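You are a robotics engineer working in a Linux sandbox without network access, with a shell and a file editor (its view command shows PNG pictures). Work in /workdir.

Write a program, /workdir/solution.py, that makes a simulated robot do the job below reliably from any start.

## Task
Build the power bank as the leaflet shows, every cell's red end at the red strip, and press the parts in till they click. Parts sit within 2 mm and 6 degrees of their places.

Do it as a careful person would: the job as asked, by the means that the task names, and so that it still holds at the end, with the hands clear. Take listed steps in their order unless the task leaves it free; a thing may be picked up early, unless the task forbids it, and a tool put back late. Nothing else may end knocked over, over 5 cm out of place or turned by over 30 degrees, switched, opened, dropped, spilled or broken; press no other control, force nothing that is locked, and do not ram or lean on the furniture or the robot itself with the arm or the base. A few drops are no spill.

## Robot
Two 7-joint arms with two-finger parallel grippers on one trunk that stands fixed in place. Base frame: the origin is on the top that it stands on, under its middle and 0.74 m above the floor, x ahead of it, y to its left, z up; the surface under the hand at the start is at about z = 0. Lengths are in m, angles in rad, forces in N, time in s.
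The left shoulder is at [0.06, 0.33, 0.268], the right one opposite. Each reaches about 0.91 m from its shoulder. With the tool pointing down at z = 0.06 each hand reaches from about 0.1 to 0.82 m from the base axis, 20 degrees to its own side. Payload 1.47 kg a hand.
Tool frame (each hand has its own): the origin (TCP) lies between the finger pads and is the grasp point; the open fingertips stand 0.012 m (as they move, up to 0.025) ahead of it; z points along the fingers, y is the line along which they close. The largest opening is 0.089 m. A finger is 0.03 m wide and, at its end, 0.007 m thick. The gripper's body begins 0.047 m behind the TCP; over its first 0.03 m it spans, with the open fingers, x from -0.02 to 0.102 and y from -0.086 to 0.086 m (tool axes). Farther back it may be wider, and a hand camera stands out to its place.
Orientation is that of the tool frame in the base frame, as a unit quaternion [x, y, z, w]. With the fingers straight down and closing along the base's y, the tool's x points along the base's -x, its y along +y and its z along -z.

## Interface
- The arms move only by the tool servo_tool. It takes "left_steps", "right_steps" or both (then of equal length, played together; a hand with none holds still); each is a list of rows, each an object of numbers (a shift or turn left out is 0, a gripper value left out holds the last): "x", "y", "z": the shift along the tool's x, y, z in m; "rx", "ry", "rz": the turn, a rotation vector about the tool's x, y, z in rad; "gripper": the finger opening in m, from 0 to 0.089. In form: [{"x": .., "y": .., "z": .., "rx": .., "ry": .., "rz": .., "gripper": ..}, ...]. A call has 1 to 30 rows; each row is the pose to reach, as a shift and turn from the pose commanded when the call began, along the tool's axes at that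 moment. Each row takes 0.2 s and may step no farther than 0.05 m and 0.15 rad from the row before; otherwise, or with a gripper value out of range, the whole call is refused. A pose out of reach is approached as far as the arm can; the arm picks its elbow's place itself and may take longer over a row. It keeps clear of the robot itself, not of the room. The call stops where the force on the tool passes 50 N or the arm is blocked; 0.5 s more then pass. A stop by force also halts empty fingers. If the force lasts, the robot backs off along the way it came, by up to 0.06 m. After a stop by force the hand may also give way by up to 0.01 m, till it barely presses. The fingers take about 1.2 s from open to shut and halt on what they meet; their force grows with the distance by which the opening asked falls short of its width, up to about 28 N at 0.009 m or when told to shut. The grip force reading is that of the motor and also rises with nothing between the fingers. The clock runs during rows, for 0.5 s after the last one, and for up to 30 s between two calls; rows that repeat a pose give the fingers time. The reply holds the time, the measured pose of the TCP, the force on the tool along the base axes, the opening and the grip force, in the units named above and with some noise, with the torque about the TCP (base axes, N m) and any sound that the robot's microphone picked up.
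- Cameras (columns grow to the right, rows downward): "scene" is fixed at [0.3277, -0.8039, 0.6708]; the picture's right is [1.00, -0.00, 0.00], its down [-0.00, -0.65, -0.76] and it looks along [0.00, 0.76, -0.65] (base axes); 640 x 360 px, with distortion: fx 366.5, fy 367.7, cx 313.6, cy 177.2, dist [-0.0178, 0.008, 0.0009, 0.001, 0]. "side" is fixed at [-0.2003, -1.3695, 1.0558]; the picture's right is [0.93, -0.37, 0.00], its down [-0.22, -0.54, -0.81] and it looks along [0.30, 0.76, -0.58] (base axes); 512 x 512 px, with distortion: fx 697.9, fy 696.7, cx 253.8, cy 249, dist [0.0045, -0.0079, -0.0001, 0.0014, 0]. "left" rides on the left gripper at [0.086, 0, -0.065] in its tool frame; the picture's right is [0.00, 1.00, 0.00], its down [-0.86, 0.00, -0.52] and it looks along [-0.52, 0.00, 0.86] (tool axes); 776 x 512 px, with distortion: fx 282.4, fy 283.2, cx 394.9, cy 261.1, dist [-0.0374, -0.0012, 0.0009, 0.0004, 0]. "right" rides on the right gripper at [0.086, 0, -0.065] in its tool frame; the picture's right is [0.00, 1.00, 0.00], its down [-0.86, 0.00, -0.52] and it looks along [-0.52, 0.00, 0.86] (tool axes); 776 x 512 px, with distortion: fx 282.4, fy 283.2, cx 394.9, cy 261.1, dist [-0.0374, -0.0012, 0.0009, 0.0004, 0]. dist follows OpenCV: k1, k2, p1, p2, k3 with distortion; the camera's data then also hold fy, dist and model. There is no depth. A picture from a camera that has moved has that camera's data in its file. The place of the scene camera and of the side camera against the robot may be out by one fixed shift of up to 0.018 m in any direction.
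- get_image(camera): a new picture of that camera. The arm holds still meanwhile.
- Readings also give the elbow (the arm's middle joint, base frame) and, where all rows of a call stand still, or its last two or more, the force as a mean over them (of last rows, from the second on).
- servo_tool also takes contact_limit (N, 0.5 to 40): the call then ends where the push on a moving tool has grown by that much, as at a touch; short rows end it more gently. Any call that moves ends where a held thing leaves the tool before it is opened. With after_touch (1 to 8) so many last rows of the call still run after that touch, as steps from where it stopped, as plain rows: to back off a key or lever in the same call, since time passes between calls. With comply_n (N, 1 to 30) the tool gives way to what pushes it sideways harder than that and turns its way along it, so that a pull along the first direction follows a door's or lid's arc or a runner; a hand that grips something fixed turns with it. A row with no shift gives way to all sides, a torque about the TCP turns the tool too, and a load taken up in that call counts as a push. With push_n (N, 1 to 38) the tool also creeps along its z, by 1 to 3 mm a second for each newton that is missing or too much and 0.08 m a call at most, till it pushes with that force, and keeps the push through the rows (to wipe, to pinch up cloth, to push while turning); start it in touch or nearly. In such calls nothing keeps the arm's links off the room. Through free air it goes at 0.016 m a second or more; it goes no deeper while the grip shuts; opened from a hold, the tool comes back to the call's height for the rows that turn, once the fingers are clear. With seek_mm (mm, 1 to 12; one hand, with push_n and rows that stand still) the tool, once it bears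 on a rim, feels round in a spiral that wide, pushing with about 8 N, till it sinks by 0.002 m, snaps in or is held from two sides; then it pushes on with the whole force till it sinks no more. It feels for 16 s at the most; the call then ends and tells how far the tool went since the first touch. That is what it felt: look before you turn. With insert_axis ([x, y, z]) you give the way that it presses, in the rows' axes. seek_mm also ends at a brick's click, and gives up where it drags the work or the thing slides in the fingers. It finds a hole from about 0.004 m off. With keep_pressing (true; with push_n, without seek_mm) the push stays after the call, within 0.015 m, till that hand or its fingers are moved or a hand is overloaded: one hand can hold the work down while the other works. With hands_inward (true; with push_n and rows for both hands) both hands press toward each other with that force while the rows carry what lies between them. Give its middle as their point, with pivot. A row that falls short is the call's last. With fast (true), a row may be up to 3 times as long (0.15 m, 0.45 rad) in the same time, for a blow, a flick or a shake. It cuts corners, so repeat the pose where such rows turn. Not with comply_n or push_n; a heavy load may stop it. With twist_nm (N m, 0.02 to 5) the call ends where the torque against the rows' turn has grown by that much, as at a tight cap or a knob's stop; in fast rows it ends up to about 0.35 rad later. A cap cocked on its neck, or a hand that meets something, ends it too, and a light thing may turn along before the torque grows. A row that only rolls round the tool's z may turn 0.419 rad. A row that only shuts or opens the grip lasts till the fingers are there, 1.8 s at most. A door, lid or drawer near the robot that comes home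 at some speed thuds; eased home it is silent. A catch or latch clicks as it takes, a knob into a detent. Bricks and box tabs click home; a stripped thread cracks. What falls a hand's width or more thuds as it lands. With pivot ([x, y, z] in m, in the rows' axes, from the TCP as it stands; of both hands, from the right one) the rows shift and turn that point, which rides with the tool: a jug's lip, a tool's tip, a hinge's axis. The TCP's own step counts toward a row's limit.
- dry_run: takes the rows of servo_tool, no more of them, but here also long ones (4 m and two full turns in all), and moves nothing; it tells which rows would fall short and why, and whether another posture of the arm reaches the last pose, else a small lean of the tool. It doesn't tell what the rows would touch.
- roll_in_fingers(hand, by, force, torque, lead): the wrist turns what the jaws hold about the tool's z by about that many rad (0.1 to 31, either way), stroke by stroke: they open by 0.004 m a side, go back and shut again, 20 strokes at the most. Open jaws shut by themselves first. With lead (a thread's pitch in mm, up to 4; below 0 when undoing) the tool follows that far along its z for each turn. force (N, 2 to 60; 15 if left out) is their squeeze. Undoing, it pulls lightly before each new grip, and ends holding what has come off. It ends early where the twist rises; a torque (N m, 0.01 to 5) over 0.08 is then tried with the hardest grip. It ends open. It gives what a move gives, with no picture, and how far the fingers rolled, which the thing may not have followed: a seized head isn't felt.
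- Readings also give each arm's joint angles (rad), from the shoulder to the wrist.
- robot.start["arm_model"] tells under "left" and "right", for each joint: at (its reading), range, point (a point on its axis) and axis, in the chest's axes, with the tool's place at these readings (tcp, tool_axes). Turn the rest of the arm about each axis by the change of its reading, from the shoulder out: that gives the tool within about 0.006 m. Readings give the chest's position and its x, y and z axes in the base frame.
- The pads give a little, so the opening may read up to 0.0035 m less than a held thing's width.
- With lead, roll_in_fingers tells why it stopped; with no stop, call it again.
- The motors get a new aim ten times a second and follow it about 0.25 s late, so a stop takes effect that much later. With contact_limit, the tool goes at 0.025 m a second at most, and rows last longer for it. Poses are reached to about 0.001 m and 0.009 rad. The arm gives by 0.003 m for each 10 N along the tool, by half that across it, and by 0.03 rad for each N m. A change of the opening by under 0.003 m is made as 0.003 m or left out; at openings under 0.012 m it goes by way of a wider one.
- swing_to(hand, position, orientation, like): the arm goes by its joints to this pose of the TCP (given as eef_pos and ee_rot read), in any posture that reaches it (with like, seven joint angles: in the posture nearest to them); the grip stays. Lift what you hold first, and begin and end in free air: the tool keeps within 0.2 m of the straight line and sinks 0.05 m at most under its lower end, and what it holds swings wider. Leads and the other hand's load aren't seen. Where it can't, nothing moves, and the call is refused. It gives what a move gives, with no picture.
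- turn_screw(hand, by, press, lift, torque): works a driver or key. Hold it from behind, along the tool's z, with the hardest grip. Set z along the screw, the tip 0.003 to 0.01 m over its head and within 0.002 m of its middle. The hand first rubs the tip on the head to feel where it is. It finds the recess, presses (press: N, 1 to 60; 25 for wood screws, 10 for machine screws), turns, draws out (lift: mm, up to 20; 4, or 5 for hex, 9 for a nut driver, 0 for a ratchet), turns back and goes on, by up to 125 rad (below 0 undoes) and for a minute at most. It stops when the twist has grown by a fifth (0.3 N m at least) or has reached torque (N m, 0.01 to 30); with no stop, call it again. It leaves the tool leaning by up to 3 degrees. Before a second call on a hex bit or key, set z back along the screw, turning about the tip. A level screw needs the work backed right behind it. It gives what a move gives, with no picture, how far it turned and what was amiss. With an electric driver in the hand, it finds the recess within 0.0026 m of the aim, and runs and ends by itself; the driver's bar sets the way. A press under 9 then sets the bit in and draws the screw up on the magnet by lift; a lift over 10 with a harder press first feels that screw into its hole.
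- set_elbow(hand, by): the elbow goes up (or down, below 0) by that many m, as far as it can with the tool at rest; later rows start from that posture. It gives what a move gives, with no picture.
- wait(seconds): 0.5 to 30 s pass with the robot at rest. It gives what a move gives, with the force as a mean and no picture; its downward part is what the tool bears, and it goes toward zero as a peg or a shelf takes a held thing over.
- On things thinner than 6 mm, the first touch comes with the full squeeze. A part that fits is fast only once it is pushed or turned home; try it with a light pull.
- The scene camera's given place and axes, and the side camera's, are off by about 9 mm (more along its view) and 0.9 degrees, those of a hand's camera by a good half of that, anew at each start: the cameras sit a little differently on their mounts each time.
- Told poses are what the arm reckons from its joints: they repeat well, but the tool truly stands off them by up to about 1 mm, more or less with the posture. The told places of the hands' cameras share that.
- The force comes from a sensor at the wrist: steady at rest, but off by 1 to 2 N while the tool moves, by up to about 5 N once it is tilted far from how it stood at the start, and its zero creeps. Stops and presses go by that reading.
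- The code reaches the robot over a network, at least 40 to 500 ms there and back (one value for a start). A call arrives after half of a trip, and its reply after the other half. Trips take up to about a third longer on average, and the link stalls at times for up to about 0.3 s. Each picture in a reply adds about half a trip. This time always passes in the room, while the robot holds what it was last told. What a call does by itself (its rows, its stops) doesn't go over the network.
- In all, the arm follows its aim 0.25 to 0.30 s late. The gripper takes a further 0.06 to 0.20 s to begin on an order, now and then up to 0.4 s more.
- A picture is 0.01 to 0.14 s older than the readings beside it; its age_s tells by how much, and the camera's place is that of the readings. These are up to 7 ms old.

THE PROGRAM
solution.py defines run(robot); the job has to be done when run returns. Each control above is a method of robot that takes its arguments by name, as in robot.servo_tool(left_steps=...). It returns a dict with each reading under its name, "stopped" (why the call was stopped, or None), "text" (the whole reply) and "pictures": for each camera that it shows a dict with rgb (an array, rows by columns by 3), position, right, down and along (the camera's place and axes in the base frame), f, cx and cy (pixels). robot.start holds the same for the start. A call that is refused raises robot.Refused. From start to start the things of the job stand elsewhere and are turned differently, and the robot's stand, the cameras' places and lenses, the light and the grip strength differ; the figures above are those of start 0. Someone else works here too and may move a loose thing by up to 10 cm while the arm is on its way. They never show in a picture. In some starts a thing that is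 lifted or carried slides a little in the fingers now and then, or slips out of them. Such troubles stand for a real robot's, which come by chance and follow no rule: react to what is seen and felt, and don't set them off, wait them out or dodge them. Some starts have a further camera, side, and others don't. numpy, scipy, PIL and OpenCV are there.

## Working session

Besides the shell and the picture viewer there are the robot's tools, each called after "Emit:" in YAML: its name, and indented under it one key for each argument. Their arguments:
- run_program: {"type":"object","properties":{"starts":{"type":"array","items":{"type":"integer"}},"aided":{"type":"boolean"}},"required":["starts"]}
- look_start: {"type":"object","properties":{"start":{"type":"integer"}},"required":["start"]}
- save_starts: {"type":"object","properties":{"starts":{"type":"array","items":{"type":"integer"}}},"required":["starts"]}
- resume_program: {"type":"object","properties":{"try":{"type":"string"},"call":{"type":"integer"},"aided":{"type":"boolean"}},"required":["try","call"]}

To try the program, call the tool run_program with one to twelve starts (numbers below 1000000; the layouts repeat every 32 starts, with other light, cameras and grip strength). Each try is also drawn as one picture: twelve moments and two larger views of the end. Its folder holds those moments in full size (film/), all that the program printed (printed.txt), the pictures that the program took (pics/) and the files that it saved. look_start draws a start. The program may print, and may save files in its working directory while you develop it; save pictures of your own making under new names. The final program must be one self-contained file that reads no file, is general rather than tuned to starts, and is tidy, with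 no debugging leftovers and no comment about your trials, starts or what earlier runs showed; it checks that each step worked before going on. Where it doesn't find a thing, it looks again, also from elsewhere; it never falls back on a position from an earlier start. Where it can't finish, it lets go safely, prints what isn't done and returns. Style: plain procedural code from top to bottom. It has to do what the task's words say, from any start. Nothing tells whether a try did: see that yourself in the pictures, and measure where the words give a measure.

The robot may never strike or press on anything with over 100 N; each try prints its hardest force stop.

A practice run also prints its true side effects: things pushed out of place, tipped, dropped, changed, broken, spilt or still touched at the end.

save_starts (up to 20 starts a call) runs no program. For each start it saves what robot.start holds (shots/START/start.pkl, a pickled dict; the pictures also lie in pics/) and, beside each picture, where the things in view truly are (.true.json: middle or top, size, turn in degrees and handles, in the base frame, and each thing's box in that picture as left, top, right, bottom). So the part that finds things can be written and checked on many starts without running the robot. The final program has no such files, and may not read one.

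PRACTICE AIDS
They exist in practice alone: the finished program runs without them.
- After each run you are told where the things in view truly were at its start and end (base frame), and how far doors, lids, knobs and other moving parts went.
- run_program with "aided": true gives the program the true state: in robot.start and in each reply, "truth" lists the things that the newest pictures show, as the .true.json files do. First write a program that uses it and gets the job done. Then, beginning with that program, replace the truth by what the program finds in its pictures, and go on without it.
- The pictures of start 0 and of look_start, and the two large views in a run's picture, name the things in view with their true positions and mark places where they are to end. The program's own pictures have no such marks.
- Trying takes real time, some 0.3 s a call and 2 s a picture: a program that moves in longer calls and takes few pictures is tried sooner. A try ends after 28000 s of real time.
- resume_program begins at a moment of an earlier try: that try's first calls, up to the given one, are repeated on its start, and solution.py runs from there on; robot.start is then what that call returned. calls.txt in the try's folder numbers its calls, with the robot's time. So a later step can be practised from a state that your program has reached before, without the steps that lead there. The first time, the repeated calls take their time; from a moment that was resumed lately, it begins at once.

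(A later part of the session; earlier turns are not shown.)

```bash
cd /workdir; cat src/e_loc.py src/f_look.py
```

```text
# ---------------------------------------------------------------- parts that lie any way up

FACES = [(axis, side) for axis in range(3) for side in (-1, 1)]


def spread(half, most):
    count = int(np.clip(half / 2.5, 1, most))
    return ((np.arange(count) + 0.5) / count * 2 - 1) * half


def painted_points(name):
    """Points on the part's faces: their places, normals and paints."""
    boxes, found = THINGS[name]["body"], []
    for number, (paint, half, centre) in enumerate(boxes):
        for axis, side in () if not paint else FACES if half[2] else FACES[-1:]:
            offsets = [[side * size] if k == axis else spread(size, 5) for k, size in enumerate(half)]
            for point in corners(*offsets) + centre:
                inside = lambda others, slack: any((np.abs(point - middle) < np.add(size, slack)).all() for _, size, middle in others)
                if not (inside(boxes[number + 1:], 0.05) or inside(boxes[:1], -0.15)):
                    found.append((point * MM, np.eye(3)[axis] * side, paint))
    return map(np.array, zip(*found))


def outline_points(name):
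    """Points on the part's edges, and the normals of the two faces that meet there."""
    _, half, centre = THINGS[name]["body"][0]
    found = []
    for first, second in itertools.combinations(FACES, 2):
        if first[0] != second[0]:
            normals = [np.eye(3)[axis] * side for axis, side in (first, second)]
            along = 3 - first[0] - second[0]
            found += [((centre + sum(normals) * half + np.eye(3)[along] * offset) * MM, *normals) for offset in spread(half[along], 9)]
    return map(np.array, zip(*found))


def likeness_of(name, views, width):
    """Gives a function that rates poses of the part by the paints on its faces and the contrast across its outline.

    With a width of 1 mm for that outline any clear contrast counts alike; with less, the strongest counts most.
    """
    points, normals, paints = painted_points(name)
    rim, first, second = outline_points(name)
    kinds, shift = list(dict.fromkeys(paints)), (first + second) * width * MM
    layers = []
    for view in views:
        colours = cv2.GaussianBlur(colours_of(view), (0, 0), 0.8 * width)
        shares = [np.abs(kind.startswith("not ") - share_of(kind.replace("not ", ""), colours)).astype(np.float32) for kind in kinds]
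        layers.append((np.log(colours + 0.1), unhidden(view, 0.003), shares))

    def likeness(places):
        sums, weights = np.zeros((2, len(places), len(kinds) + 2))
        for view, (logs, clear, shares) in zip(views, layers):
            eye = ((camera_of(view)[:3, 3] - places[:, :3, 3])[:, None] @ places[:, :3, :3])[:, 0]
            turns = places[:, :3, :3]
            if name == "cell":
                spins = Rotation.from_rotvec(np.arctan2(eye[:, :1], eye[:, 2:]) * (0, 1, 0)).as_matrix()
                turns, eye = turns @ spins, (eye[:, None] @ spins)[:, 0]
            seen = lambda local: project(view, local @ turns.transpose(0, 2, 1) + places[:, None, :3, 3])
            for k, kind in enumerate(kinds):
                pixels = seen(points[paints == kind])
                facing = eye @ normals[paints == kind].T / np.linalg.norm(eye, axis=1, keepdims=True)
                weight = np.maximum(facing - 0.15, 0) * sample(clear, pixels)
                sums[:, k] += (weight * sample(shares[k], pixels)).sum(1)
                weights[:, k] += weight.sum(1)
            inner, outer = seen(rim - shift), seen(rim + shift)
            weight = ((eye @ first.T - (rim * first).sum(1)) * (eye @ second.T - (rim * second).sum(1)) < 0) * sample(clear, outer)
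            step = ((sample(logs, inner) - sample(logs, outer)) ** 2).sum(-1)
            sums[:, -2] += (weight * (step / (step + 0.02) if width == 1 else np.tanh(np.sqrt(step) / 0.6))).sum(1)
            sums[:, -1] += (weight * (sample(shares[0], inner) - sample(shares[0], outer))).sum(1)
            weights[:, -2:] += weight.sum(1, keepdims=True)
        weights[:, -2:] = np.maximum(weights[:, -2:], 0.8 * len(rim))
        means = (sums + 0.15) / (weights + 0.5)
        return 0.25 * means[:, :-2].mean(1) + 0.1 * means[:, 0] + 0.45 * means[:, -2] + 0.2 * means[:, -1]

    return likeness


def intrusion(name, places, things):
    """The share of the part that these poses put into the table or into one of the things."""
    _, half, centre = THINGS[name]["body"][0]
    inner = np.maximum(np.subtract(half, 2.5), 0)
    core = (corners(*[np.linspace(-size, size, 1 + int(size > 0) + 3 * int(size > 20)) for size in inner]) + centre) * MM
    core = core @ places[:, :3, :3].transpose(0, 2, 1) + places[:, None, :3, 3]
    within = (core[..., 2] < 0) | ~on_bench(core, 0.012)
    for other, place in things:
        _, half, centre = THINGS[other]["body"][0]
        within |= (np.abs(apply(inverse(place), core) / MM - centre) < np.add(half, 1)).all(-1)
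    return within.mean(1)


def first_guesses(name, views, near, half, paint, count, random):
    """Poses that put this paint of the part where the views show such paint next to an edge."""
    points, _, paints = painted_points(name)
    spots = np.concatenate([grid(flat(*near[:2, 3], height * MM, 0), (half, half), 2.5 * MM) for height in range(3, 46, 6)])
    evidence, total = 0, 0.5
    for view in views:
        colours = cv2.GaussianBlur(colours_of(view), (0, 0), 0.8)
        step = cv2.morphologyEx(np.log(colours + 0.1), cv2.MORPH_GRADIENT, np.ones((5, 5))).max(-1)
        pixels, clear = project(view, spots), unhidden(view, 0.003)
        evidence += sample((share_of(paint, colours) * step / (step + 0.15) * clear).astype(np.float32), pixels)
        total += sample(clear, pixels)
    spots, odds = spots.reshape(-1, 3), (evidence / total).ravel().astype(float) ** 6 + 1e-12
    odds *= on_bench(spots, 0.02) + 1e-9
    for other, place in known_things():
        _, size, centre = THINGS[other]["body"][0]
        odds[(np.abs(apply(inverse(place), spots) / MM - centre) < np.add(size, 5)).all(-1)] *= 1e-3
    odds /= 1 + (np.linalg.norm(spots[:, :2] - near[:2, 3], axis=1) / 0.06) ** 2
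    upward = np.array(THINGS[name]["body"][0][1])[[2, 2, 1, 1, 0, 0]]
    rests = np.array([(0, 0, 0), (2, 0, 0), (1, 0, 0), (-1, 0, 0), (0, 1, 0), (0, -1, 0)]) * np.pi / 2
    likely = (upward < 15) / upward * [2, 1, 1, 1, 1, 1]
    yaws = yaw_of(near) + random.normal(size=(count, 1)) * random.choice([0.25, 2], (count, 1))
    turns = (Rotation.from_rotvec(random.normal(size=(count, 3)) * 0.1) * Rotation.from_rotvec(yaws * (0, 0, 1))
             * Rotation.from_rotvec(random.choice(rests, count, p=likely / likely.sum())))
    return many_poses(random.choice(spots, count, p=odds / odds.sum()) - turns.apply(random.choice(points[paints == paint], count)), turns)


def many_poses(places, turns):
    poses = np.tile(np.eye(4), (len(places), 1, 1))
    poses[:, :3, :3], poses[:, :3, 3] = turns.as_matrix(), places
    return poses


def improve(name, places, likeness, stages, random):
    """Lets the best poses try random changes, stage by stage fewer poses and smaller changes."""
    _, size, centre = THINGS[name]["body"][0]
    levers = np.sqrt(np.sum(np.square(size)) - np.square(size))
    things = known_things()
    askew = lambda some: np.minimum(np.arccos(np.abs(some[:, 2, :3]).max(1).clip(0, 1)), 0.3) * (name != "cell")
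    rate = lambda poses: np.concatenate([likeness(some) - 0.6 * intrusion(name, some, things) - 0.17 * askew(some)
                                         for some in np.array_split(poses, len(poses) // 300 + 1)])
    scores = rate(places)
    for keep, brood, rounds, step in stages:
        best = np.argsort(-scores)[:keep]
        places, scores = places[best], scores[best]
        for _ in range(rounds):
            change = random.standard_t(3, (keep * brood, 6)) * step * (random.random((keep * brood, 6)) < 0.5)
            turns = Rotation.from_rotvec(change[:, 3:] / levers)
            shifts = change[:, :3] * np.maximum(np.divide(size, 25), 1) + centre - turns.apply(centre)
            tried = np.repeat(places, brood, 0) @ many_poses(shifts * MM, turns)
            rated = rate(tried).reshape(keep, brood)
            better = rated.max(1) > scores
            places[better] = tried.reshape(keep, brood, 4, 4)[np.arange(keep), rated.argmax(1)][better]
            scores = np.maximum(scores, rated.max(1))
    return places[scores.argmax()], scores.max()


def locate(name, views, near, half):
    """Searches round a pose for a part that may lie any way up; gives its best pose and how good that is."""
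    random = np.random.default_rng(len(views))
    likeness, stages = likeness_of(name, views, 1), ((800, 2, 5, 3), (200, 4, 10, 2.5), (40, 12, 12, 1.5), (6, 50, 10, 0.7))
    place, score = max((improve(name, first_guesses(name, views, near, half, box[0], 8000, random), likeness, stages, random)
                        for box in (THINGS[name]["body"][0], THINGS[name]["body"][-1])), key=lambda found: found[1])
    place, _ = improve(name, np.array([place] * 8), likeness_of(name, views, 0.6), ((8, 40, 12, 0.7), (2, 100, 10, 0.3)), random)
    return place, score


def roughness(views, place, side):
    """How rough this side of a strip looks along its middle; 1 is between plain and set with contacts, or unseen."""
    face = place @ pose((0, side * 2 * MM, -8.5 * MM), (-side * np.pi / 2, 0, 0))
    points, found = grid(face, (0.075, 0.004), 0.5 * MM), [(0.3, 1.0)]
    for view in views:
        eye, pixels = apply(inverse(face), camera_of(view)[:3, 3]), project(view, points)
        clear = sample(unhidden(view, 0.006), pixels) > 0.99
        logs = np.log(sample(colours_of(view), pixels).mean(-1) + 0.1)
        if clear.mean() > 0.5:
            found.append((eye[2] / np.linalg.norm(eye), np.abs(logs - cv2.blur(logs, (15, 1)))[clear].mean() / 0.02))
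    return max(found)[1]


def way_round(name, place, views, before, turns=None):
    """Of the poses that look alike: an upright one, or else the one that is least turned from the pose before."""
    thing = THINGS[name]
    if name == "cell":
        return place @ pose(turn=(0, np.arctan2(place[2, 0], place[2, 2]), 0))
    middle = pose((0, 0, -thing["depth"] / 2 * MM))
    poses = [place @ middle @ turn @ inverse(middle) for turn in turns or ALIKE_TURNS[:thing.get("alike", 1)]]
    if "contacts" in thing:
        poses = sorted(poses, key=lambda other: roughness(views, other, thing["contacts"]))[2:]
    return min(poses, key=lambda other: (other[2, 2] < 0.8, np.linalg.norm(turn_of(inverse(before) @ other))))


# ---------------------------------------------------------------- looking round

def survey(radius=0.33, height=0.32, bearings=(-1.1, -0.35, 0.4, 1.2)):
    views = []
    for hand in sorted(HANDS, key=world["parked"].get):
        for bearing in sorted(bearings, reverse=world["parked"][hand]):
            travel(hand, from_polar(hand, radius, bearing * OUTER_SIDE[hand], height, 0.0, lean_in=-0.1), 0.089)
            views.append(take_view(hand))
    world["survey"] = views


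def view_from_above(hand, point, height, twist):
    radius, bearing = to_polar(hand, pointing_down(min(point[0], world["front"]), point[1], 0, 0), 0)[:2]
    travel(hand, from_polar(hand, np.clip(radius, 0.26, 0.66), np.clip(bearing, -1.9, 1.9), height, twist), 0.089)
    return take_view(hand)


def look_at_case(hand, jig):
    """Views the case from all sides, which also calibrates this hand's camera; tells whether that worked."""
    sightings, case = [], None
    for twist, height, along in ((0, 0.2, 0), (-2.3, 0.13, 0), (-0.8, 0.11, 0), (0, 0.12, -0.07), (0, 0.12, 0.07),
                                 (0.8, 0.13, 0), (2.3, 0.11, 0)):
        view = view_from_above(hand, apply(jig, (along, 0, 0)), height, twist)
        if case is None:
            seen = find("jig", [view], jig[:2, 3], (0.03, 0.03), yaws=yaw_of(jig) + np.radians(np.arange(-6, 7)))
            guesses = [flat(*place[:2, 3], 0, yaw_of(place) + turn) for place in seen for turn in (0, np.pi)]
        else:
            guesses = [case]
        fits = [fit_case(view, fit_case(view, guess, 0.014)[0], 0.003) for guess in guesses]
        for place, numbers, pixels in sorted(fits, key=lambda fit: -len(fit[1]))[:1]:
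            if len(numbers) >= 9:
                sightings.append((view, numbers, pixels))
                case = world["case"][hand] = calibrate(hand, sightings, place)
    note("case", hand, [len(s[1]) for s in sightings], None if case is None else np.r_[case[:2, 3] * 1000, np.degrees(yaw_of(case))])
    return len(sightings) >= 3


def find_case():
    for radius, height in ((0.33, 0.32), (0.30, 0.24)):
        survey(radius, height)
        world["table colour"] = {hand: table_colour([view for view in world["survey"] if view["hand"] == hand]) for hand in HANDS}
        for jig in find("jig", world["survey"], (0.28, 0), (0.2, 0.5)):
            world["front"] = jig[0, 3] + 0.08
            if all([look_at_case(hand, jig) for hand in HANDS[::-1]]):
                world["jig"] = ("jig", raised(world["case"]["left"], jig[2, 3]))
                return True
    return False


def as_supplied(name, place, before):
    """Of a part that looks alike both ways round from above, takes the way that is nearer to the pose before."""
    against = np.cos(yaw_of(place) - yaw_of(before)) < 0
    return place @ flat(0, 0, 0, np.pi) if "alike" in THINGS[name] and against else place


def find_loose_parts(reach=0.25):
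    world["loose"] = []
    for name in filter(open_seats, THINGS):
        taken = [world["jig"]] + world["loose"] + [part for part in world["ruled out"] if part[0] == name]
        found = find(name, world["survey"], (0.26, world["jig"][1][1, 3]), (reach, 0.66), len(open_seats(name)), taken)
        world["loose"] += [(name, as_supplied(name, place, world["jig"][1])) for place in found]


def look_closely(name, views, before):
    """Renews what is known of such parts round this pose, and farther round if none is there; tells whether it saw one."""
    middle, known = before[:2, 3], world["loose"]
    for half in (0.035, 0.13):
        world["loose"] = [part for part in known if part[0] != name or np.abs(part[1][:2, 3] - middle).max() > half - 0.005]
        count = max(len(open_seats(name)) - sum(other == name for other, _ in world["loose"]), 1)
        fits = [fit_resting(name, views, place, THINGS[name]["heights"])
                for place in find(name, views, middle, (half, half), count, [world["jig"]] + world["loose"])]
        note_close(name, half, fits)
        found = [(name, as_supplied(name, place, before)) for place, support in fits if support > 0.55]
        world["loose"] += found
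        if found:
            return True
    world["loose"] = known
    return False


def is_at(name, views, place):
    return likeness_of(name, views, 1)(place[None])[0] > 0.55 * THINGS[name]["least likeness"]


def look_round(name, before):
    """Views a place from four sides and searches it for a part that lies any way up; tells whether it found one."""
    thing, near = THINGS[name], before
    world["last place"][name] = before
    for _ in range(3):
        hand = min(HANDS, key=lambda hand: abs(np.linalg.norm(near[:2, 3] - SHOULDER[hand]) - 0.4) + 0.1 * world["parked"][hand])
        views = [view_from_above(hand, near[:3, 3], 0.12, twist) for twist in (-2.3, -0.8, 0.8, 2.3)]
        place, likeness = locate(name, views, near, 0.16)
        note_located(name, place, likeness)
        if likeness < thing["least likeness"] - 0.08:
            return False
        if np.linalg.norm(place[:2, 3] - near[:2, 3]) < 0.06:
            break
        near = place
    if likeness < thing["least likeness"]:
        return False
    place = way_round(name, place, views, before)
    if upright(place):
        fine, support = fit_resting(name, views, place, [place[2, 3] / MM])
        note_close(name, 0, [(fine, support)])
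        place = fine if support > 0.6 and distance(fine, place) < 0.02 else place
    world["located"], world["unmeasured"] = (name, place), thing.get("alike") == 8
    world["loose"].append(world["located"])
    return True


def search_again(name, number):
    """Looks over the whole table from new places, then round where the part was last, then into the case."""
    survey(*[(0.33, 0.32), (0.30, 0.22), (0.38, 0.26)][number])
    find_loose_parts(0.25 + 0.03 * number)
    before = world["last place"].get(name, world["jig"][1])
    if sum(other == name for other, _ in world["loose"]) < len(open_seats(name)):
        spots = [pose((0.1 * number * np.cos(turn), 0.1 * number * np.sin(turn), 0)) @ before for turn in (0, 2.1, -2.1)]
        any(look_round(name, spot) for spot in spots[:3 if number else 1] + [world["jig"][1]])
        world["last place"][name] = before
```

```bash
cd /workdir; cat src/g_plan.py
```

```text
# ---------------------------------------------------------------- choosing a grasp

GRIPPER_BODY = np.r_[corners([0.105], (-0.03, 0.03), [-0.05]), corners((-0.02, 0.02), (-0.065, 0.065), [-0.047])]
FINGER_PLAY = 0.006


def lowest_fingertip(tool, width):
    outer = width / 2 + FINGER_PLAY + 0.007
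    return apply(tool, corners((-0.015, 0.015), (-outer, outer), [tip_reach(width)]))[:, 2].min()


def tip_offset(hand, tool):
    return apply(tool, (0, 0, 0.025))[:2] - SHOULDER[hand]


def least_radius(hand, tool):
    """About how near to the arm's foot the fingertips get with the tool turned like this."""
    _, _, _, twist, _, lean_in = to_polar(hand, tool, 0)
    return 0.165 - 0.15 * lean_in + 0.03 * max(-np.cos(twist), 0)


def awkwardness(hand, tool, margin=0.0):
    """0 where the arm reaches the pose with ease, more where it may not, infinite where it is not to try."""
    radius = np.linalg.norm(tip_offset(hand, tool))
    short, body = least_radius(hand, tool) + margin - radius, apply(tool, GRIPPER_BODY)
    by_trunk = np.linalg.norm(body[:, :2], axis=1).min() < 0.06
    to_other_arm = np.linalg.norm(body[:, :2] - SHOULDER[other_hand(hand)], axis=1).min()
    if short > 0.03 or radius > 0.72 or by_trunk or to_other_arm < 0.07 or posture_for(hand, [tool]) is None:
        return np.inf
    into_leaflet = (body[:, 0] - 0.4 * body[:, 2]).max() - world["front"] - 0.11
    return (max(short, 0) / 0.01 + max(radius - 0.5, 0) / 0.1 + max(into_leaflet, 0) / 0.005
            + 8 * (to_other_arm < 0.15) + 0.2 * (not suits(hand, tool, 0)))


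def obstacles(part):
    """Points on the case and on the other things near this part."""
    points = [apply(world["case"]["left"], grid(flat((x0 + x1) / 2, side * (y0 + y1) / 2, top, 0), ((x1 - x0) / 2, (y1 - y0) / 2),
                                                min(x1 - x0, y1 - y0, 8) / 2) * MM)
              for x0, x1, y0, y1, top in CASE_BLOCKS for side in (-1, 1)]
    for name, place in [other for other in known_things() if other is not part]:
        thing = THINGS[name]
        top = grid(np.eye(4), thing["half size"], min(4, *thing["half size"]))
        if name == "cell":
            top[..., 2] = np.sqrt(np.maximum(CELL_RADIUS ** 2 - top[..., 0] ** 2, 0))
            points.append(apply(place, top * MM))
        else:
            points += [apply(place, (top + (0, 0, height)) * MM) for height in (0, -thing["depth"])]
        if name == "cover":
            points.append(apply(place, grid(flat(0, 0, thing["peak"], 0), (44, 8), 4) * MM))
    points = np.concatenate([some.reshape(-1, 3) for some in points])
    return np.r_[points[np.linalg.norm(points - part[1][:3, 3], axis=1) < 0.2], [(0, 0, -1)]]


def clearance(tool, width, points):
    """How far the points are from the room that the open fingers and the gripper's body sweep on their way in."""
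    x, y, z = apply(inverse(tool), points).T
    behind = tip_reach(width) - z
    fingers = np.max([np.abs(x) - 0.015, np.abs(y) - width / 2 - FINGER_PLAY - 0.0075 - 0.15 * behind, -behind], axis=0)
    body = np.max([np.abs(x - 0.041) - 0.063, np.abs(y) - 0.07, z + 0.045], axis=0)
    return min(fingers.min(), body.min())


def usual_holds(name):
    """The part's own grips from above, also slid along the fingers and leant."""
    thing, holds = THINGS[name], []
    for heading, width, depth, rim, drawback in thing["grips"]:
        by_ends = name == "cell" and heading == ALONG_X
        slides = (0, -7, 7) if by_ends else (0, -12, 12, -22, 22) if name == "cell" else (0,)
        pitches = (0,) if by_ends or max(thing["half size"]) > 40 else (0, -8, 8, -16, 16, -23, 23)
        spins = (0, -8, 8, -16, 16, -23, 23) if name == "cell" else (0,)
        for flip, slide, pitch, spin in itertools.product((0, np.pi), slides, pitches, spins):
            tips = pointing_down(thing.get("grip shift", 0) * MM * (heading == ALONG_X), 0, -depth * MM, heading + flip)
            grasp = tips @ pose((slide * MM, 0, 0), (0, np.radians(pitch), 0)) @ pose((0, 0, -tip_reach(width * MM)))
            holds.append({"cost": drawback + (abs(pitch) + abs(spin)) / 12 + abs(slide) / 15, "grasp": grasp,
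                          "spin": np.radians(spin), "width": width * MM, "rim": rim, "thin": depth > thing["depth"] - 2})
    return holds


def other_holds(name):
    """Grips across any two faces of a part, from any side."""
    half, holds = np.array([*THINGS[name]["half size"], THINGS[name]["depth"] / 2]), []
    for across, inward, beside in itertools.permutations(range(3)):
        reach = half[beside]
        slides = [0] + [0.5 * reach, 0.75 * reach, reach + 6, reach + 11.5] * int(reach > 3)
        bites = [6, 3.5] if half[inward] > 3.5 else [2 * half[inward] - 0.7]
        for side, flip, slide, bite in itertools.product((-1, 1), (-1, 1), {*slides, *np.negative(slides)}, bites):
            grasp, width, overlap = np.eye(4), 2 * half[across] * MM, reach + 15 - abs(slide)
            grasp[:3, 1], grasp[:3, 2] = flip * np.eye(3)[across], side * np.eye(3)[inward]
            grasp[:3, 0] = np.cross(grasp[:3, 1], grasp[:3, 2])
            grasp[:3, 3] = apply(grasp, (slide, 0, bite - half[inward] - tip_reach(width) / MM)) * MM - (0, 0, half[2] * MM)
            cost = 3 + abs(slide) / 40 + (overlap < 10) + 2 * (overlap < 5) + (bite < bites[0])
            if width < 0.06:
                holds.append({"cost": cost, "grasp": grasp, "spin": 0, "width": width, "rim": None, "thin": len(bites) == 1})
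    return holds


def holds_for(name):
    if name not in world["holds"]:
        holds = usual_holds(name) + ([] if name in ("cell", "cover") else other_holds(name))
        world["holds"][name] = sorted(holds, key=lambda hold: hold["cost"])
    return world["holds"][name]


def gripper_points(hold):
    inner, tip = hold["width"] / 2, tip_reach(hold["width"])
    fingers = corners(np.linspace(-0.015, 0.015, 7), (-inner - 0.008, -inner, inner, inner + 0.008), tip - np.arange(0, 0.07, 0.005))
    body = corners(np.linspace(-0.03, 0.112, 7), np.linspace(-0.09, 0.09, 7), (-0.04, -0.08, -0.12))
    return apply(hold["grasp"], np.r_[fingers, body])


def second_hold(name, first):
    """The best hold from above for the other hand while this one lasts, and its cost."""
    if "second" not in first:
        first["second"] = (np.inf, None)
        for hold in holds_for(name):
            if hold["grasp"][2, 2] < -0.999 and hold["cost"] < first["second"][0]:
                room = min(clearance(one["grasp"], one["width"], gripper_points(other)) for one, other in ((hold, first), (first, hold)))
                cost = hold["cost"] + max(4 - room / MM, 0)
                if room > 0.9 * MM and cost < first["second"][0]:
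                    first["second"] = (cost, hold)
    return first["second"]


def was_refused(hand, posture, tool):
    return any((hand, posture) == refusal[:2] and distance(tool, refusal[2]) < 0.025 for refusal in world["refused"])


def hover_over(hand, tool, back):
    """The pose from which the camera has the grasp in the middle of its picture, moved off the arm's foot if need be."""
    hover = tool @ pose((0, 0, -back))
    out = tip_offset(hand, hover)
    short = max(least_radius(hand, hover) + 0.02, 0.19) - np.linalg.norm(out)
    return pose(np.r_[out / np.linalg.norm(out) * max(short, 0), 0]) @ hover


def plans_with(hand, part, hold, tool, seat):
    """The ways for this arm to take the part with this tool pose: straight to its seat, or to set it down first."""
    name, place = part
    hover, seated = hover_over(hand, tool, 0.12 if name == "cover" else 0.085), world["case"][hand] @ seat @ hold["grasp"]
    fits_in = hold["rim"] is not None and (upright(place) or max(THINGS[name]["half size"]) > 28)
    for posture in (0, 1, -1):
        if all(suits(hand, spot, posture) for spot in (tool, hover)) and not was_refused(hand, posture, tool):
            detour = awkwardness(hand, seated) if fits_in and suits(hand, seated, posture) else np.inf
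            direct = detour < 6 and not was_refused(hand, posture, seated)
            cost = (detour if direct else 6) + 0.5 * (posture != world["posture"][hand]) + 0.05 * abs(posture)
            yield {"cost": cost + 2 * (posture != 0 and hold["grasp"][2, 2] > -0.8), "hand": hand, "posture": posture,
                   "part": part, "hold": hold, "tool": tool, "hover": hover, "seated": seated, "direct": direct,
                   "held": inverse(hold["grasp"]), "gap": hold["width"] + 2 * FINGER_PLAY}


def choose_grasp(name, seat):
    """The best part, hand and hold to fill this seat; a part that has fallen comes first."""
    best = {"cost": np.inf}
    for part in [part for part in world["loose"] if part[0] == name]:
        place, others, located = part[1], obstacles(part), part is world["located"]
        ground = np.clip(box_corners(*part)[:, 2].min(), 0, 4 * MM)
        for hold in holds_for(name):
            cost, width = hold["cost"] + 20 * (not located), hold["width"]
            if cost >= best["cost"]:
                break
            tool = place @ pose(turn=(0, hold["spin"], 0)) @ hold["grasp"]
            too_low = ground + MM - lowest_fingertip(tool, width)
            if tool[2, 2] > -0.75 or too_low > (5 if hold["thin"] else 2) * MM:
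                continue
            cost += max(too_low / MM - 2, 0) + 1.5 * max(2 - clearance(tool, width, others) / MM, 0)
            cost += 15 * (located and world["unmeasured"] and width < 18 * MM)
            if hold["grasp"][2, 2] > -0.8 and cost < best["cost"]:
                cost += second_hold(name, hold)[0]
            for hand in HANDS:
                effort = cost + 0.3 * min(distance(world["aim"][hand], tool) / 0.15, 3)
                effort += awkwardness(hand, tool) if effort < best["cost"] else 0
                for plan in plans_with(hand, part, hold, raised(tool, max(too_low, 0)), seat) if effort < best["cost"] else ():
                    best = min(best, dict(plan, cost=plan["cost"] + effort), key=lambda plan: plan["cost"])
    return best if best["cost"] < np.inf else None


def free_spots(plan):
    """Poses for setting the held part down upright on bare table, the best first."""
    hand, name, step = plan["hand"], plan["part"][0], 0.006
    points = grid(flat(0.28, world["jig"][1][1, 3], 0, 0), (0.24, 0.54), step)
    bare = (paint_maps(world["survey"], points, ["white"])[0] > 0.6) & on_bench(points, 0.02)
    for other, place in [world["jig"]] + world["loose"]:
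        bare &= (np.abs(apply(inverse(place), points)[..., :2]) / MM > np.maximum(THINGS[other]["half size"], 15)).any(-1)
    room = cv2.distanceTransform(np.pad(bare, 1).astype(np.uint8), cv2.DIST_L2, 5)[1:-1, 1:-1] * step
    footprint, spots = grid(np.eye(4), THINGS[name]["half size"], min(THINGS[name]["half size"])) * MM, []
    for point in points[::4, ::4][room[::4, ::4] > 0.03]:
        for turn in (0, np.pi / 2, -np.pi / 2, np.pi):
            spot = flat(*point[:2], THINGS[name]["depth"] * MM, yaw_of(world["jig"][1]) + 0.95 * turn)
            space, tool = sample(room, (apply(spot, footprint) - points[0, 0])[..., :2] / step).min(), spot @ inverse(plan["held"])
            if space > 0.012 and np.linalg.norm(point) > 0.17 and suits(hand, tool, plan["posture"]):
                cost = awkwardness(hand, tool, 0.08) + max(0.04 - space, 0) / 0.005
                spots.append((cost + 0.4 * abs(turn) + 3 * np.linalg.norm(point - world["jig"][1][:3, 3]), spot))
    return [spot for cost, spot in sorted(spots, key=lambda spot: spot[0]) if cost < np.inf]


def meeting_poses(plan, second):
    """Poses of both tools for handing the part over beyond the case, each hand from its own side, the best first."""
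    giver, taker = plan["hand"], other_hand(plan["hand"])
    grasps, middle = (inverse(plan["held"]), second["grasp"]), (0, 0, -THINGS[plan["part"][0]]["depth"] / 2 * MM)
    onward = Rotation.align_vectors([(0, OUTER_SIDE[taker], 0)], [grasps[0][:3, 2] - grasps[1][:3, 2]])[0].as_rotvec()
    choices = []
    for roll, swivel in itertools.product(np.arange(16) * np.pi / 8, (0, -0.35, 0.35)):
        place = flat(world["front"] + 0.02, 0, 0, swivel) @ pose(turn=(0, roll, 0)) @ pose(turn=onward) @ inverse(pose(middle))
        bodies = np.concatenate([apply(place @ grasp, GRIPPER_BODY) for grasp in grasps] + [box_corners(plan["part"][0], place)])
        tools = [raised(place, 0.075 - bodies[:, 2].min()) @ grasp for grasp in grasps]
        if max(tool[2, 2] for tool in tools) < 0.1 and suits(giver, tools[0], plan["posture"]) and suits(taker, tools[1], 0):
            twists = [to_polar(hand, tool, 0)[3] for hand, tool in zip((giver, taker), tools)]
            choices.append((2 * (tools[0][2, 2] + tools[1][2, 2]) + abs(swivel) + 0.1 * np.square(twists).sum(), tools))
    return [tools for _, tools in sorted(choices, key=lambda choice: choice[0])]
```

```bash
cd /workdir; cat src/h_work.py; cat src/y_dbg.py; cat src/t_drop.py; cat ed.py
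```

```text
# ---------------------------------------------------------------- handling a part

def holding(plan):
    width = plan["hold"]["width"]
    return abs(opening(plan["hand"]) - width) < min(max(width / 2, 2 * MM), 3 * MM)


def carried_over(plan, tool):
    """The pose above this one at which the held part clears the things on the table."""
    return raised(tool, CARRY_HEIGHT - box_corners(plan["part"][0], tool @ plan["held"])[:, 2].min())


def carry(plan, goal):
    """Takes the held part to a pose above the things; tells whether it arrived there."""
    hand = plan["hand"]
    if not (rise(hand, carried_over(plan, world["aim"][hand])[2, 3], 0.02) and holding(plan)):
        return False
    return play(hand, way_to(hand, goal)) and holding(plan)


def sight_case(plan, view, least_marks, held=()):
    """Renews the case's place from this picture, as the arm's own errors change with its pose."""
    hand, clear = plan["hand"], unhidden(view)
    case = world["case"][hand]
    for name, place in [*held] + [(name, case @ seat) for name, seat in world["built"] if name in ("cell", "bar")]:
        blot(clear, view, box_corners(name, place))
    seen, numbers, _ = fit_case(view, case, 0.002, clear)
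    note_case(plan, seen, numbers)
    if len(numbers) >= least_marks and distance(seen, case) < 4 * MM:
        world["case"][hand] = flat(*seen[:2, 3], 0, yaw_of(seen))


def look_at_seat(plan):
    hand = plan["hand"]
    if travel(hand, carried_over(plan, plan["seated"]), 0.089, plan["posture"]):
        sight_case(plan, take_view(hand), 3)
        world["sighted"][hand] = (plan["posture"], plan["seated"])
    else:
        world["refused"].append((hand, plan["posture"], plan["seated"]))


def look_at_part(plan):
    """Brings the hand over the part and looks at it, from two places unless it was seen all round just now."""
    hand, hover, (name, place) = plan["hand"], plan["hover"], plan["part"]
    asides = [hover @ pose(shift) for shift in ((-0.07, 0, 0), (0, 0.06, 0), (0, -0.06, 0))]
    asides = [aside for aside in asides if awkwardness(hand, aside, 0.02) < 0.25 + awkwardness(hand, hover, 0.02)
              and suits(hand, aside, plan["posture"])]
    located, views = plan["part"] is world["located"], []
    for spot in [hover] if located else asides[:1] + [hover]:
        arrived = travel(hand, spot, max(plan["gap"], 0.06), plan["posture"])
        if arrived:
            views.append(take_view(hand))
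    if not arrived:
        world["refused"].append((hand, plan["posture"], plan["tool"]))
        return False
    if is_at(name, views, place) if located else look_closely(name, views, place):
        return True
    forget(plan["part"])
    if not look_round(name, place):
        world["ruled out"].append(plan["part"])
    return False


def approach(plan):
    near, close = (plan["tool"] @ pose((0, 0, -back)) for back in (0.045, 0.004))
    last = straight(close, plan["tool"] @ pose((0, 0, 0.003 * plan["hold"]["thin"])), 0.0015)
    return straight(world["aim"][plan["hand"]], near, 0.02), straight(near, close, 0.005) + last


def prepare(name, seat):
    """Chooses a part and a grasp, checks both on the spot and leaves the hand over it; gives that plan, or None."""
    searches, seen = 0, False
    for _ in range(40):
        plan = choose_grasp(name, seat)
        note_plan(name, plan)
        if plan is None:
            if searches == 3:
                return None
            search_again(name, searches)
            searches, seen = searches + 1, False
            continue
        hand = plan["hand"]
        posture, sighted = world["sighted"].get(hand, (None, None))
        if plan["direct"] and name != "cell" and (posture != plan["posture"] or distance(sighted, plan["seated"]) > 0.04):
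            look_at_seat(plan)
        elif not seen or distance(plan["hover"], world["aim"][hand]) > 0.035 or plan["posture"] != world["posture"][hand]:
            seen = look_at_part(plan)
        elif can_reach(hand, sum(approach(plan), [])):
            return plan
        else:
            note("  no reach")
            world["refused"].append((hand, plan["posture"], plan["tool"]))
    return None


def close_on(plan):
    """Moves the open fingers in and shuts them on the part; tells whether they hold it."""
    hand, tool, hold = plan["hand"], plan["tool"], plan["hold"]
    down, last = approach(plan)
    set_fingers(hand, plan["gap"])
    touched = play(hand, down) and not play(hand, last, contact_limit=4)
    short = apply(inverse(measured(hand)), tool[:3, 3])
    note("  short", short * 1000, touched)
    if np.linalg.norm(short) < (3.5 if hold["thin"] else 2.5) * MM:
        if touched:
            move(hand, measured(hand) @ pose((0, 0, tip_reach(plan["gap"]) - tip_reach(hold["width"]))))
        set_fingers(hand, 0)
        plan["held"] = pose(apply(inverse(measured(hand)), tool[:3, 3]) * (1, 0, not (touched and hold["thin"]))) @ plan["held"]
    if not holding(plan):
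        world["refused"].append((hand, plan["posture"], tool))
        let_go(plan)
    return holding(plan)


def let_go(plan, gap=None):
    hand = plan["hand"]
    set_fingers(hand, gap or plan["gap"])
    move(hand, world["aim"][hand] @ pose((0, 0, -0.035)), 0.008)


def is_mistaken(plan):
    """The lens and the key are only 1 mm longer than high: after a fall the fingers tell which way they lie."""
    name, width = plan["part"][0], plan["hold"]["width"]
    if not world["unmeasured"] or width < 18 * MM:
        return False
    world["unmeasured"] = False
    note("  measured", "%.2f" % (opening(plan["hand"]) / MM), "for", width)
    if (opening(plan["hand"]) > 19.45 * MM) == (width > 19.5 * MM):
        return False
    place = way_round(name, measured(plan["hand"]) @ plan["held"], [], world["last place"][name], ALIKE_TURNS[4:])
    world["located"] = (name, place)
    world["loose"].append(world["located"])
    let_go(plan)
    return True


def lift(plan):
    hand = plan["hand"]
    if not (move(hand, raised(world["aim"][hand], 0.03), 0.006) and holding(plan)):
        return False
    return move(hand, hover_over(hand, carried_over(plan, world["aim"][hand]), 0), 0.015) and holding(plan)


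def hand_over(plan):
    """Passes a part that lay on its side or back to the other hand, which takes it from above; tells whether that worked."""
    giver, taker, second = plan["hand"], other_hand(plan["hand"]), plan["hold"]["second"][1]
    if world["posture"][taker]:
        change_posture(taker, 0)
        world["parked"][taker] = False
        park(taker)
    behind = pose((0, 0, -0.07))
    meeting = next((tools for tools in meeting_poses(plan, second)[:12] if can_reach(giver, arc(giver, tools[0]))
                    and can_reach(taker, arc(taker, tools[1] @ behind) + [tools[1]])), None)
    note("  meeting", meeting and [to_polar(h, t, 0) for h, t in zip((giver, taker), meeting)])
    if meeting is None or not (rise(giver, meeting[0][2, 3] + 0.03, 0.02) and carry(plan, meeting[0])):
        return False
    tool = measured(giver) @ plan["held"] @ second["grasp"]
    taking = dict(plan, hand=taker, posture=0, hold=dict(second, thin=False), tool=tool, held=inverse(second["grasp"]),
                  gap=second["width"] + 2 * FINGER_PLAY)
    world["parked"][taker] = False
    taken = play(taker, arc(taker, tool @ behind), taking["gap"]) and holding(plan) and close_on(taking)
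    note_handover(plan, taking, taken)
    if taken:
        let_go(plan)
        plan.update(taking)
    leaving = other_hand(plan["hand"])
    move(leaving, world["aim"][leaving] @ behind, 0.02)
    park(leaving)
    return taken and holding(plan)


def check_hold(plan):
    """From one picture over the seat: how the part lies in the fingers, and where the case stands."""
    hand, name, view = plan["hand"], plan["part"][0], take_view(plan["hand"])
    tool, guess = view["tool"], view["tool"] @ plan["held"]
    if name == "cell":
        reds = share_of("red", sample(colours_of(view), project(view, apply(guess, grid(flat(0, 0, 6, 0), (4, 30), 2) * MM))))
        if reds[:4].mean() > reds[-4:].mean() + 0.3:
            note("  reversed cell")
            plan["held"] = plan["held"] @ flat(0, 0, 0, np.pi)
            return False
    pitch = 1e-5 if name == "cell" else 0.015
    lengthwise = 1.5 if plan["part"] is world["located"] else 0.4 if THINGS[name]["half size"][0] > 80 else 0.9
    search, doubt = [5 * MM, 0, 3 * MM, 0, 3 * pitch, 0], np.array([lengthwise * MM, 0.4 * MM, 1.5 * MM, 0.003, pitch, 0.005])
    place, support = fit_edges(name, [view], guess, tool @ pose((0, 0, 0.022)), search, doubt, 0)
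    note_held(plan, inverse(tool) @ place, support)
    if support > 0.7:
        # The fingers centre the part; where it seems to lie aside, the camera does.
        plan["held"] = inverse(tool) @ place
        world["mount"][hand][0] -= plan["held"][1, 3] * (name not in ("cell", "cover"))
        plan["held"][1, 3] = 0
    sight_case(plan, view, 3 if name == "cell" else 8, [(name, guess)])
    return True


def push(hand, forces):
    """Pushes harder and harder till the part clicks."""
    for force in forces:
        if not world["clicks"]:
            play(hand, [world["aim"][hand]] * 3, push_n=force)
            note("  push", force, world["clicks"], "%.1f" % (measured(hand)[2, 3] / MM))


def work_in(plan, goal):
    """Lowers the part gently; where it meets a rim, wiggles it under a light push. Tells whether it sank to the goal."""
    hand, axes = plan["hand"], world["case"][plan["hand"]][:3, :2]
    is_down = lambda: measured(hand)[2, 3] - goal[2, 3] < THINGS[plan["part"][0]].get("slack", 1.2) * MM
    move(hand, goal, 0.002, contact_limit=3)
    note_in(plan, goal)
    for lengthwise in (1.5, -1.5, 2.5, -2.5, 3.5, -3.5):
        if is_down() or not holding(plan):
            break
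        middle = raised(goal, world["aim"][hand][2, 3] - goal[2, 3])
        shifts = [(lengthwise * np.sin(phase), -2.8 * np.sin(4 * phase)) for phase in np.arange(1, 11) * np.pi / 10]
        play(hand, [pose(axes @ shift * MM) @ middle for shift in shifts], push_n=3.5)
        note_in(plan, goal)
    return is_down() and holding(plan)


def put_in(plan, seat):
    """Takes the held part to its seat, lowers it and lets go; tells whether it went in."""
    hand, name, hold = plan["hand"], plan["part"][0], plan["hold"]
    note_seat(plan, seat)
    for _ in range(3):
        if not (carry(plan, carried_over(plan, world["case"][hand] @ seat @ inverse(plan["held"]))) and check_hold(plan)):
            return False
        seated = world["case"][hand] @ seat @ pose(turn=(0, THINGS[name].get("dip", 0), 0)) @ inverse(plan["held"])
        goal = raised(seated, max(hold["rim"] * MM - lowest_fingertip(seated, hold["width"]), 0.5 * MM))
        entry = raised(seated, (40 + THINGS[name]["depth"]) * MM - seat[2, 3])
        entry = raised(entry, max(goal[2, 3] + 4 * MM - entry[2, 3], 0))
        if move(hand, entry, 0.015) and holding(plan) and work_in(plan, goal):
            push(hand, (16, 24) if hold["rim"] == 0 else ())
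            set_fingers(hand, hold["width"] + (0.007 if name in ("board", "display") else 0.01))
            rise(hand, entry[2, 3] + 0.012, 0.008)
            return True
        if not holding(plan):
            break
        rise(hand, entry[2, 3], 0.003)
    return False


def set_down(plan, spots):
    """Sets the held part down at the first of these poses that the arm reaches; tells whether it did."""
    hand = plan["hand"]
    goals = [spot @ inverse(plan["held"]) for spot in spots]
    goal = next((goal for goal in goals if can_reach(hand, way_to(hand, carried_over(plan, goal)) + [goal])), None)
    note("  set down", goal if goal is None else goal[:3, 3] * 1000)
    if goal is None or not (carry(plan, carried_over(plan, goal)) and move(hand, raised(goal, 0.035), 0.015) and holding(plan)):
        return False
    if move(hand, raised(goal, 0.007), 0.004, contact_limit=3):
        move(hand, raised(goal, -0.006), 0.001, contact_limit=2)
    placed = holding(plan)
    let_go(plan)
    return placed


def press_home(hand, name, seat):
    """Feels with shut fingers whether the part is down in its seat, and presses it till it clicks."""
    thing = THINGS[name]
    top = apply(world["case"][hand] @ seat, (thing.get("grip shift", 0) * MM, 0, thing.get("peak", 0) * MM + tip_reach(0)))
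    heading = yaw_of(world["case"][hand]) + (ALONG_Y if name in ("cell", "plate") else ALONG_X)
    tool = min((pointing_down(*top, heading + flip) for flip in (0, np.pi)),
               key=lambda tool: awkwardness(hand, tool) + distance(tool, world["aim"][hand]))
    above = raised(tool, 0.035)
    if not (travel(hand, above) or travel(hand, above, posture=0)):
        return False
    set_fingers(hand, 0)
    move(hand, raised(tool, 0.012), 0.015)
    touched = not move(hand, raised(tool, -0.005), 0.002, contact_limit=3)
    proud = measured(hand)[2, 3] - tool[2, 3]
    note("  press", name, touched, "proud %.1f" % (proud / MM))
    if touched and proud < 4 * MM:
        push(hand, (14, 22, 30) if thing.get("clicks") else (10,))
    flush = touched and abs(measured(hand)[2, 3] - tool[2, 3]) < 3.5 * MM and abs(proud) < 2.5 * MM
    move(hand, raised(tool, max(TRAVEL_HEIGHT - tool[2, 3], 0.04)), 0.02)
    note_after(hand, name, seat)
    return world["clicks"] > 0 if thing.get("clicks") else flush


# ---------------------------------------------------------------- the job

def seat_under(name, place):
    """The open seat in which the part lies, the right way round; or None."""
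    for seat in open_seats(name):
        off = inverse(world["case"]["left"] @ seat) @ place
        if np.abs(off[:2, 3]).max() < 3 * MM and off[2, 3] < 5 * MM and off[1, 1] > 0.99 and off[2, 2] > 0.99:
            return seat
    return None


def build_in(name):
    """Puts such a part into an open seat and presses it home; gives that seat, or None."""
    world.update(clicks=0, refused=[], unmeasured=False)
    world["ruled out"] = []
    for _ in range(10):
        seat = open_seats(name)[0]
        plan = prepare(name, seat)
        if plan is None:
            return None
        forget(plan["part"])
        gripped, placed = close_on(plan), False
        if gripped and is_mistaken(plan):
            continue
        from_above = gripped and lift(plan) and (plan["hold"]["grasp"][2, 2] < -0.8 or hand_over(plan))
        before = None if gripped else plan["part"][1]
        if from_above and plan["direct"] and put_in(plan, seat):
            if world["clicks"] or press_home(plan["hand"], name, seat):
                return seat
            before = world["case"][plan["hand"]] @ seat
        elif holding(plan):
            placed = from_above and set_down(plan, free_spots(plan)[:40:4])
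            if holding(plan):
                world["refused"].append((plan["hand"], plan["posture"], plan["tool"]))
                set_down(plan, [plan["part"][1]])
            if holding(plan):
                return None
        if before is None:
            before = world["last hold"][plan["hand"]] @ plan["held"]
        note("  look round", "placed" if placed else "LOST", before[:3, 3] * 1000)
        rise(plan["hand"], TRAVEL_HEIGHT)
        if look_round(name, before):
            world["unmeasured"] &= not (placed and upright(world["located"][1]))
            seat = seat_under(*world["located"])
            if seat is not None and (world["clicks"] or press_home(plan["hand"], name, seat)):
                world["loose"].pop()
                return seat
    return None


def run(robot):
    start_up(robot)
    if not find_case():
        print("Not done: I could not find the case.")
        return
    find_loose_parts()
    for name, _ in STEPS:
        seat = build_in(name)
        if seat is None:
            print("Not done: the", name, "and the steps after it.")
            break
        world["built"].append((name, seat))
    for hand in HANDS:
        park(hand)




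np.set_printoptions(precision=1, suppress=True, linewidth=220)
import pickle
def extra(r): return ' | '.join(l for l in r['text'].split('\n') if l.strip() and not any(l.startswith(k) for k in ('left_','right_','chest','clock','truth','left joints','right joints','stopped in row')))[:260]
def log(*a):
    with open('log.txt','a') as f: print(*a,file=f)
def note(*a):
    log(*a)
    with open('notes.txt','a') as f: print(*a,file=f)
def six(T): return np.r_[T[:3,3]*1000,np.degrees(turn_of(T))]
CALLS=[0]
def note_move(hand, miss, r, options):
    e=extra(r)
    log(' mv',CALLS[0],hand[0],'t%.0f'%r['clock'],'at',np.array(r[hand+'_eef_pos'])*1000,'miss',miss*1000,'F',np.array(r[hand+'_wrist_force']),'op %.1f'%(r[hand+'_opening']*1000),options or '','STOP' if r['stopped'] else '',e,'q',' '.join('%.1f'%q for q in r[hand+'_joint angles']))
    if 'out of reach' in e or (r['stopped'] and not options) or ('heard' in e and 'snap' not in e): note('!!',CALLS[0],hand,e[:150],r['stopped'])
def note_swing(hand, like, tool):
    r=world['reply'];log(' swing',CALLS[0],hand[0],'t%.0f'%r['clock'],np.round(r[hand+'_joint angles'],2).tolist(),(measured(hand)[:3,3]-tool[:3,3])*1000,extra(r))
def note_fit(*a): pass
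def note_score(name,s,P): log('  found',name,'%.2f'%s,P[:3,3]*1000,'%.0f'%np.degrees(yaw_of(P)))
NAMES={'red c':'red strip','white c':'white strip','blue':'board','charge':'display','orange':'plate','white t':'lens','purple':'key','green':'cell','yellow':'bar'}
def true_of(name,near):
    T=[t for t in TRUTH[0] or [] if any(t['name'].startswith(k) and v==name for k,v in NAMES.items())]
    return min(T,key=lambda t:np.linalg.norm(np.array(t['centre'])-near)) if T else None
def versus(name,P):
    t=true_of(name,P[:3,3])
    if t is None: return ''
    c=np.array(t['centre'])+(0,0,0 if name=='cell' else THINGS[name]['depth']*MM/2)
    return 'true %s %.0f tilt %s'%(apply(inverse(P),c)*1000,np.degrees(wrap(2*(np.radians(t['yaw'])-yaw_of(P)))/2),t.get('tilt') if name!='cell' else '')
def note_close(name,half,fits): note('  close',half,*['%s %.0f s%.2f %s;'%(P[:3,3]*1000,np.degrees(yaw_of(P)),s,versus(name,P)) for P,s in fits])
LASTPLAN=[None]
def note_plan(name,p):
    TAG[0]=name
    if p is None: return note('plan',name,None)
    pol=to_polar(p['hand'],p['tool'],0)
    note('plan',name,'call',CALLS[0],'t%.0f'%world['reply']['clock'],p['hand'],'cost %.1f'%p['cost'],'w%.0f'%(p['hold']['width']*1000),'p%d'%p['posture'],'' if p['direct'] else 'FETCH z%.1f'%p['hold']['grasp'][2,2],p['part'][1][:3,3]*1000,'r%.0f tw%.1f lean %.2f %.2f'%(np.linalg.norm(tip_offset(p['hand'],p['tool']))*1000,pol[3],pol[4],pol[5]))
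    LASTPLAN[0]=p
def note_case(p,case,numbers): note('  case',len(numbers),six(inverse(world['case'][p['hand']])@case)[[0,1,2,5]],'view',len(_VIEWS)-1)
def note_held(p,held,s): note('  held',six(inverse(p['held'])@held),'s%.2f'%s,'op %.1f'%(opening(p['hand'])*1000),versus(p['part'][0],measured(p['hand'])@p['held']))
SEAT=[None]
def note_seat(p,seat): SEAT[0]=seat
def inseat(p): return six(inverse(world['case'][p['hand']]@SEAT[0])@measured(p['hand'])@p['held'])[[0,1,2,5]]
TR=[]
def note_in(p,goal):
    above=(measured(p['hand'])[2,3]-goal[2,3])/MM;TR.append('%.1f'%above);note('  in above %.1f'%above,inseat(p),force_on(p['hand']),'call',CALLS[0])
def note_wall(p): note('  wall',inseat(p),force_on(p['hand']),np.array(world['reply'][p['hand']+'_ft_torque'])@world['case'][p['hand']][:3,:3]*100,'STOP' if world['reply']['stopped'] else '')
def note_located(name,P,s):
    c=apply(P,np.array(THINGS[name]['body'][0][2])*MM);t=true_of(name,c)
    note('  located',name,'s%.2f'%s,c*1000,'yaw %.0f tilt %.0f'%(np.degrees(yaw_of(P)),np.degrees(np.arccos(P[2,2]))),t and ('true',np.array(t['centre'])*1000,t['yaw'],t.get('tilt')),'view',len(_VIEWS)-4)
def note_handover(p,q,taken):
    r=world['reply'];note('  handover',taken,'op',r['left_opening'],r['right_opening'],'F',np.array(r['left_wrist_force']),np.array(r['right_wrist_force']),'call',CALLS[0])
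def note_after(hand,name,seat):
    TAG[0]='after '+name;take_view(hand);note('  after',versus(name,world['case'][hand]@seat))
_VIEWS=[];_take=take_view;TAG=['']
def take_view(hand):
    v=_take(hand);d={k:x for k,x in v.items() if k!='rgb'};d['tag']=TAG[0];d['truth']=TRUTH[0];d['mount']=world['mount'][hand].copy();d['call']=CALLS[0]
    d['case']=dict(world['case']);d['plan']={k:x for k,x in (LASTPLAN[0] or {}).items() if k!='hold'};d['built']=list(world['built']);d['loose']=list(world['loose'])
    _VIEWS.append(d);pickle.dump(_VIEWS,open('views.pkl','wb'));log(' view',len(_VIEWS)-1,hand,TAG[0]);return v
TRUTH=[None];_start=start_up
class _Spy:
    def __init__(s,r): s.r=r
    def __getattr__(s,k):
        if k!='start': CALLS[0]+=1
        return getattr(s.r,k)
    def get_image(s,**k):
        CALLS[0]+=1;r=s.r.get_image(**k);TRUTH[0]=r.get('truth');return r
def start_up(robot): _start(_Spy(robot))
_carry=carry;DROP=[0];RNG=[None];TILT=[1.0]
def carry(plan,goal):
    if not DROP[0]: return _carry(plan,goal)
    DROP[0]-=1;hand=plan['hand'];rng=RNG[0];name=plan['part'][0]
    way=way_to(hand,goal);k=int(np.clip(rng.uniform(0,1.1),0,.999)*len(way));play(hand,way[:k+1])
    if name not in('cover','bar','cell') and rng.random()<TILT[0]:
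        ax=np.array([1.,0,0]) if rng.random()<.8 else np.array([0,1.,0])
        move(hand,raised(world['aim'][hand],.01)@pose(turn=ax*rng.choice([-1,1])*rng.uniform(.4,.7)*(.3 if ax[1] and 'strip' in name else 1)))
    at=measured(hand);set_fingers(hand,plan['gap']+.01);rise(hand,.13);set_fingers(hand,0)
    move(hand,pointing_down(*world['aim'][hand][:3,3],yaw_of(world['aim'][hand])))
    world['last hold'][hand]=at;note('DROPPED',name,at[:3,3]*1000)
    return False
def droptest(robot,names,skip=(),tilt=1.0):
    start_up(robot);find_case();find_loose_parts();TILT[0]=tilt
    RNG[0]=np.random.default_rng(int(abs(world['case']['left'][0,3])*1e7)%100000)
    for name,_ in STEPS:
        if name in skip: continue
        DROP[0]=int(name in names)
        seat=build_in(name)
        note('RESULT',name,seat is not None,'call',CALLS[0])
        if seat is None:
            print('Not done',name)
            for h in HANDS:
                if opening(h)<.07: set_fingers(h,.08)
        else: world['built'].append((name,seat))
    for h in HANDS: park(h)
def sub(f,a,b,n=None):
    s=open('/workdir/src/'+f).read();assert a in s,(f,a)
    open('/workdir/src/'+f,'w').write(s.replace(a,b))
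def between(f,a,b,new):
    s=open('/workdir/src/'+f).read();i=s.index(a);j=s.index(b,i) if b else len(s)
    open('/workdir/src/'+f,'w').write(s[:i]+new+s[j:])
```

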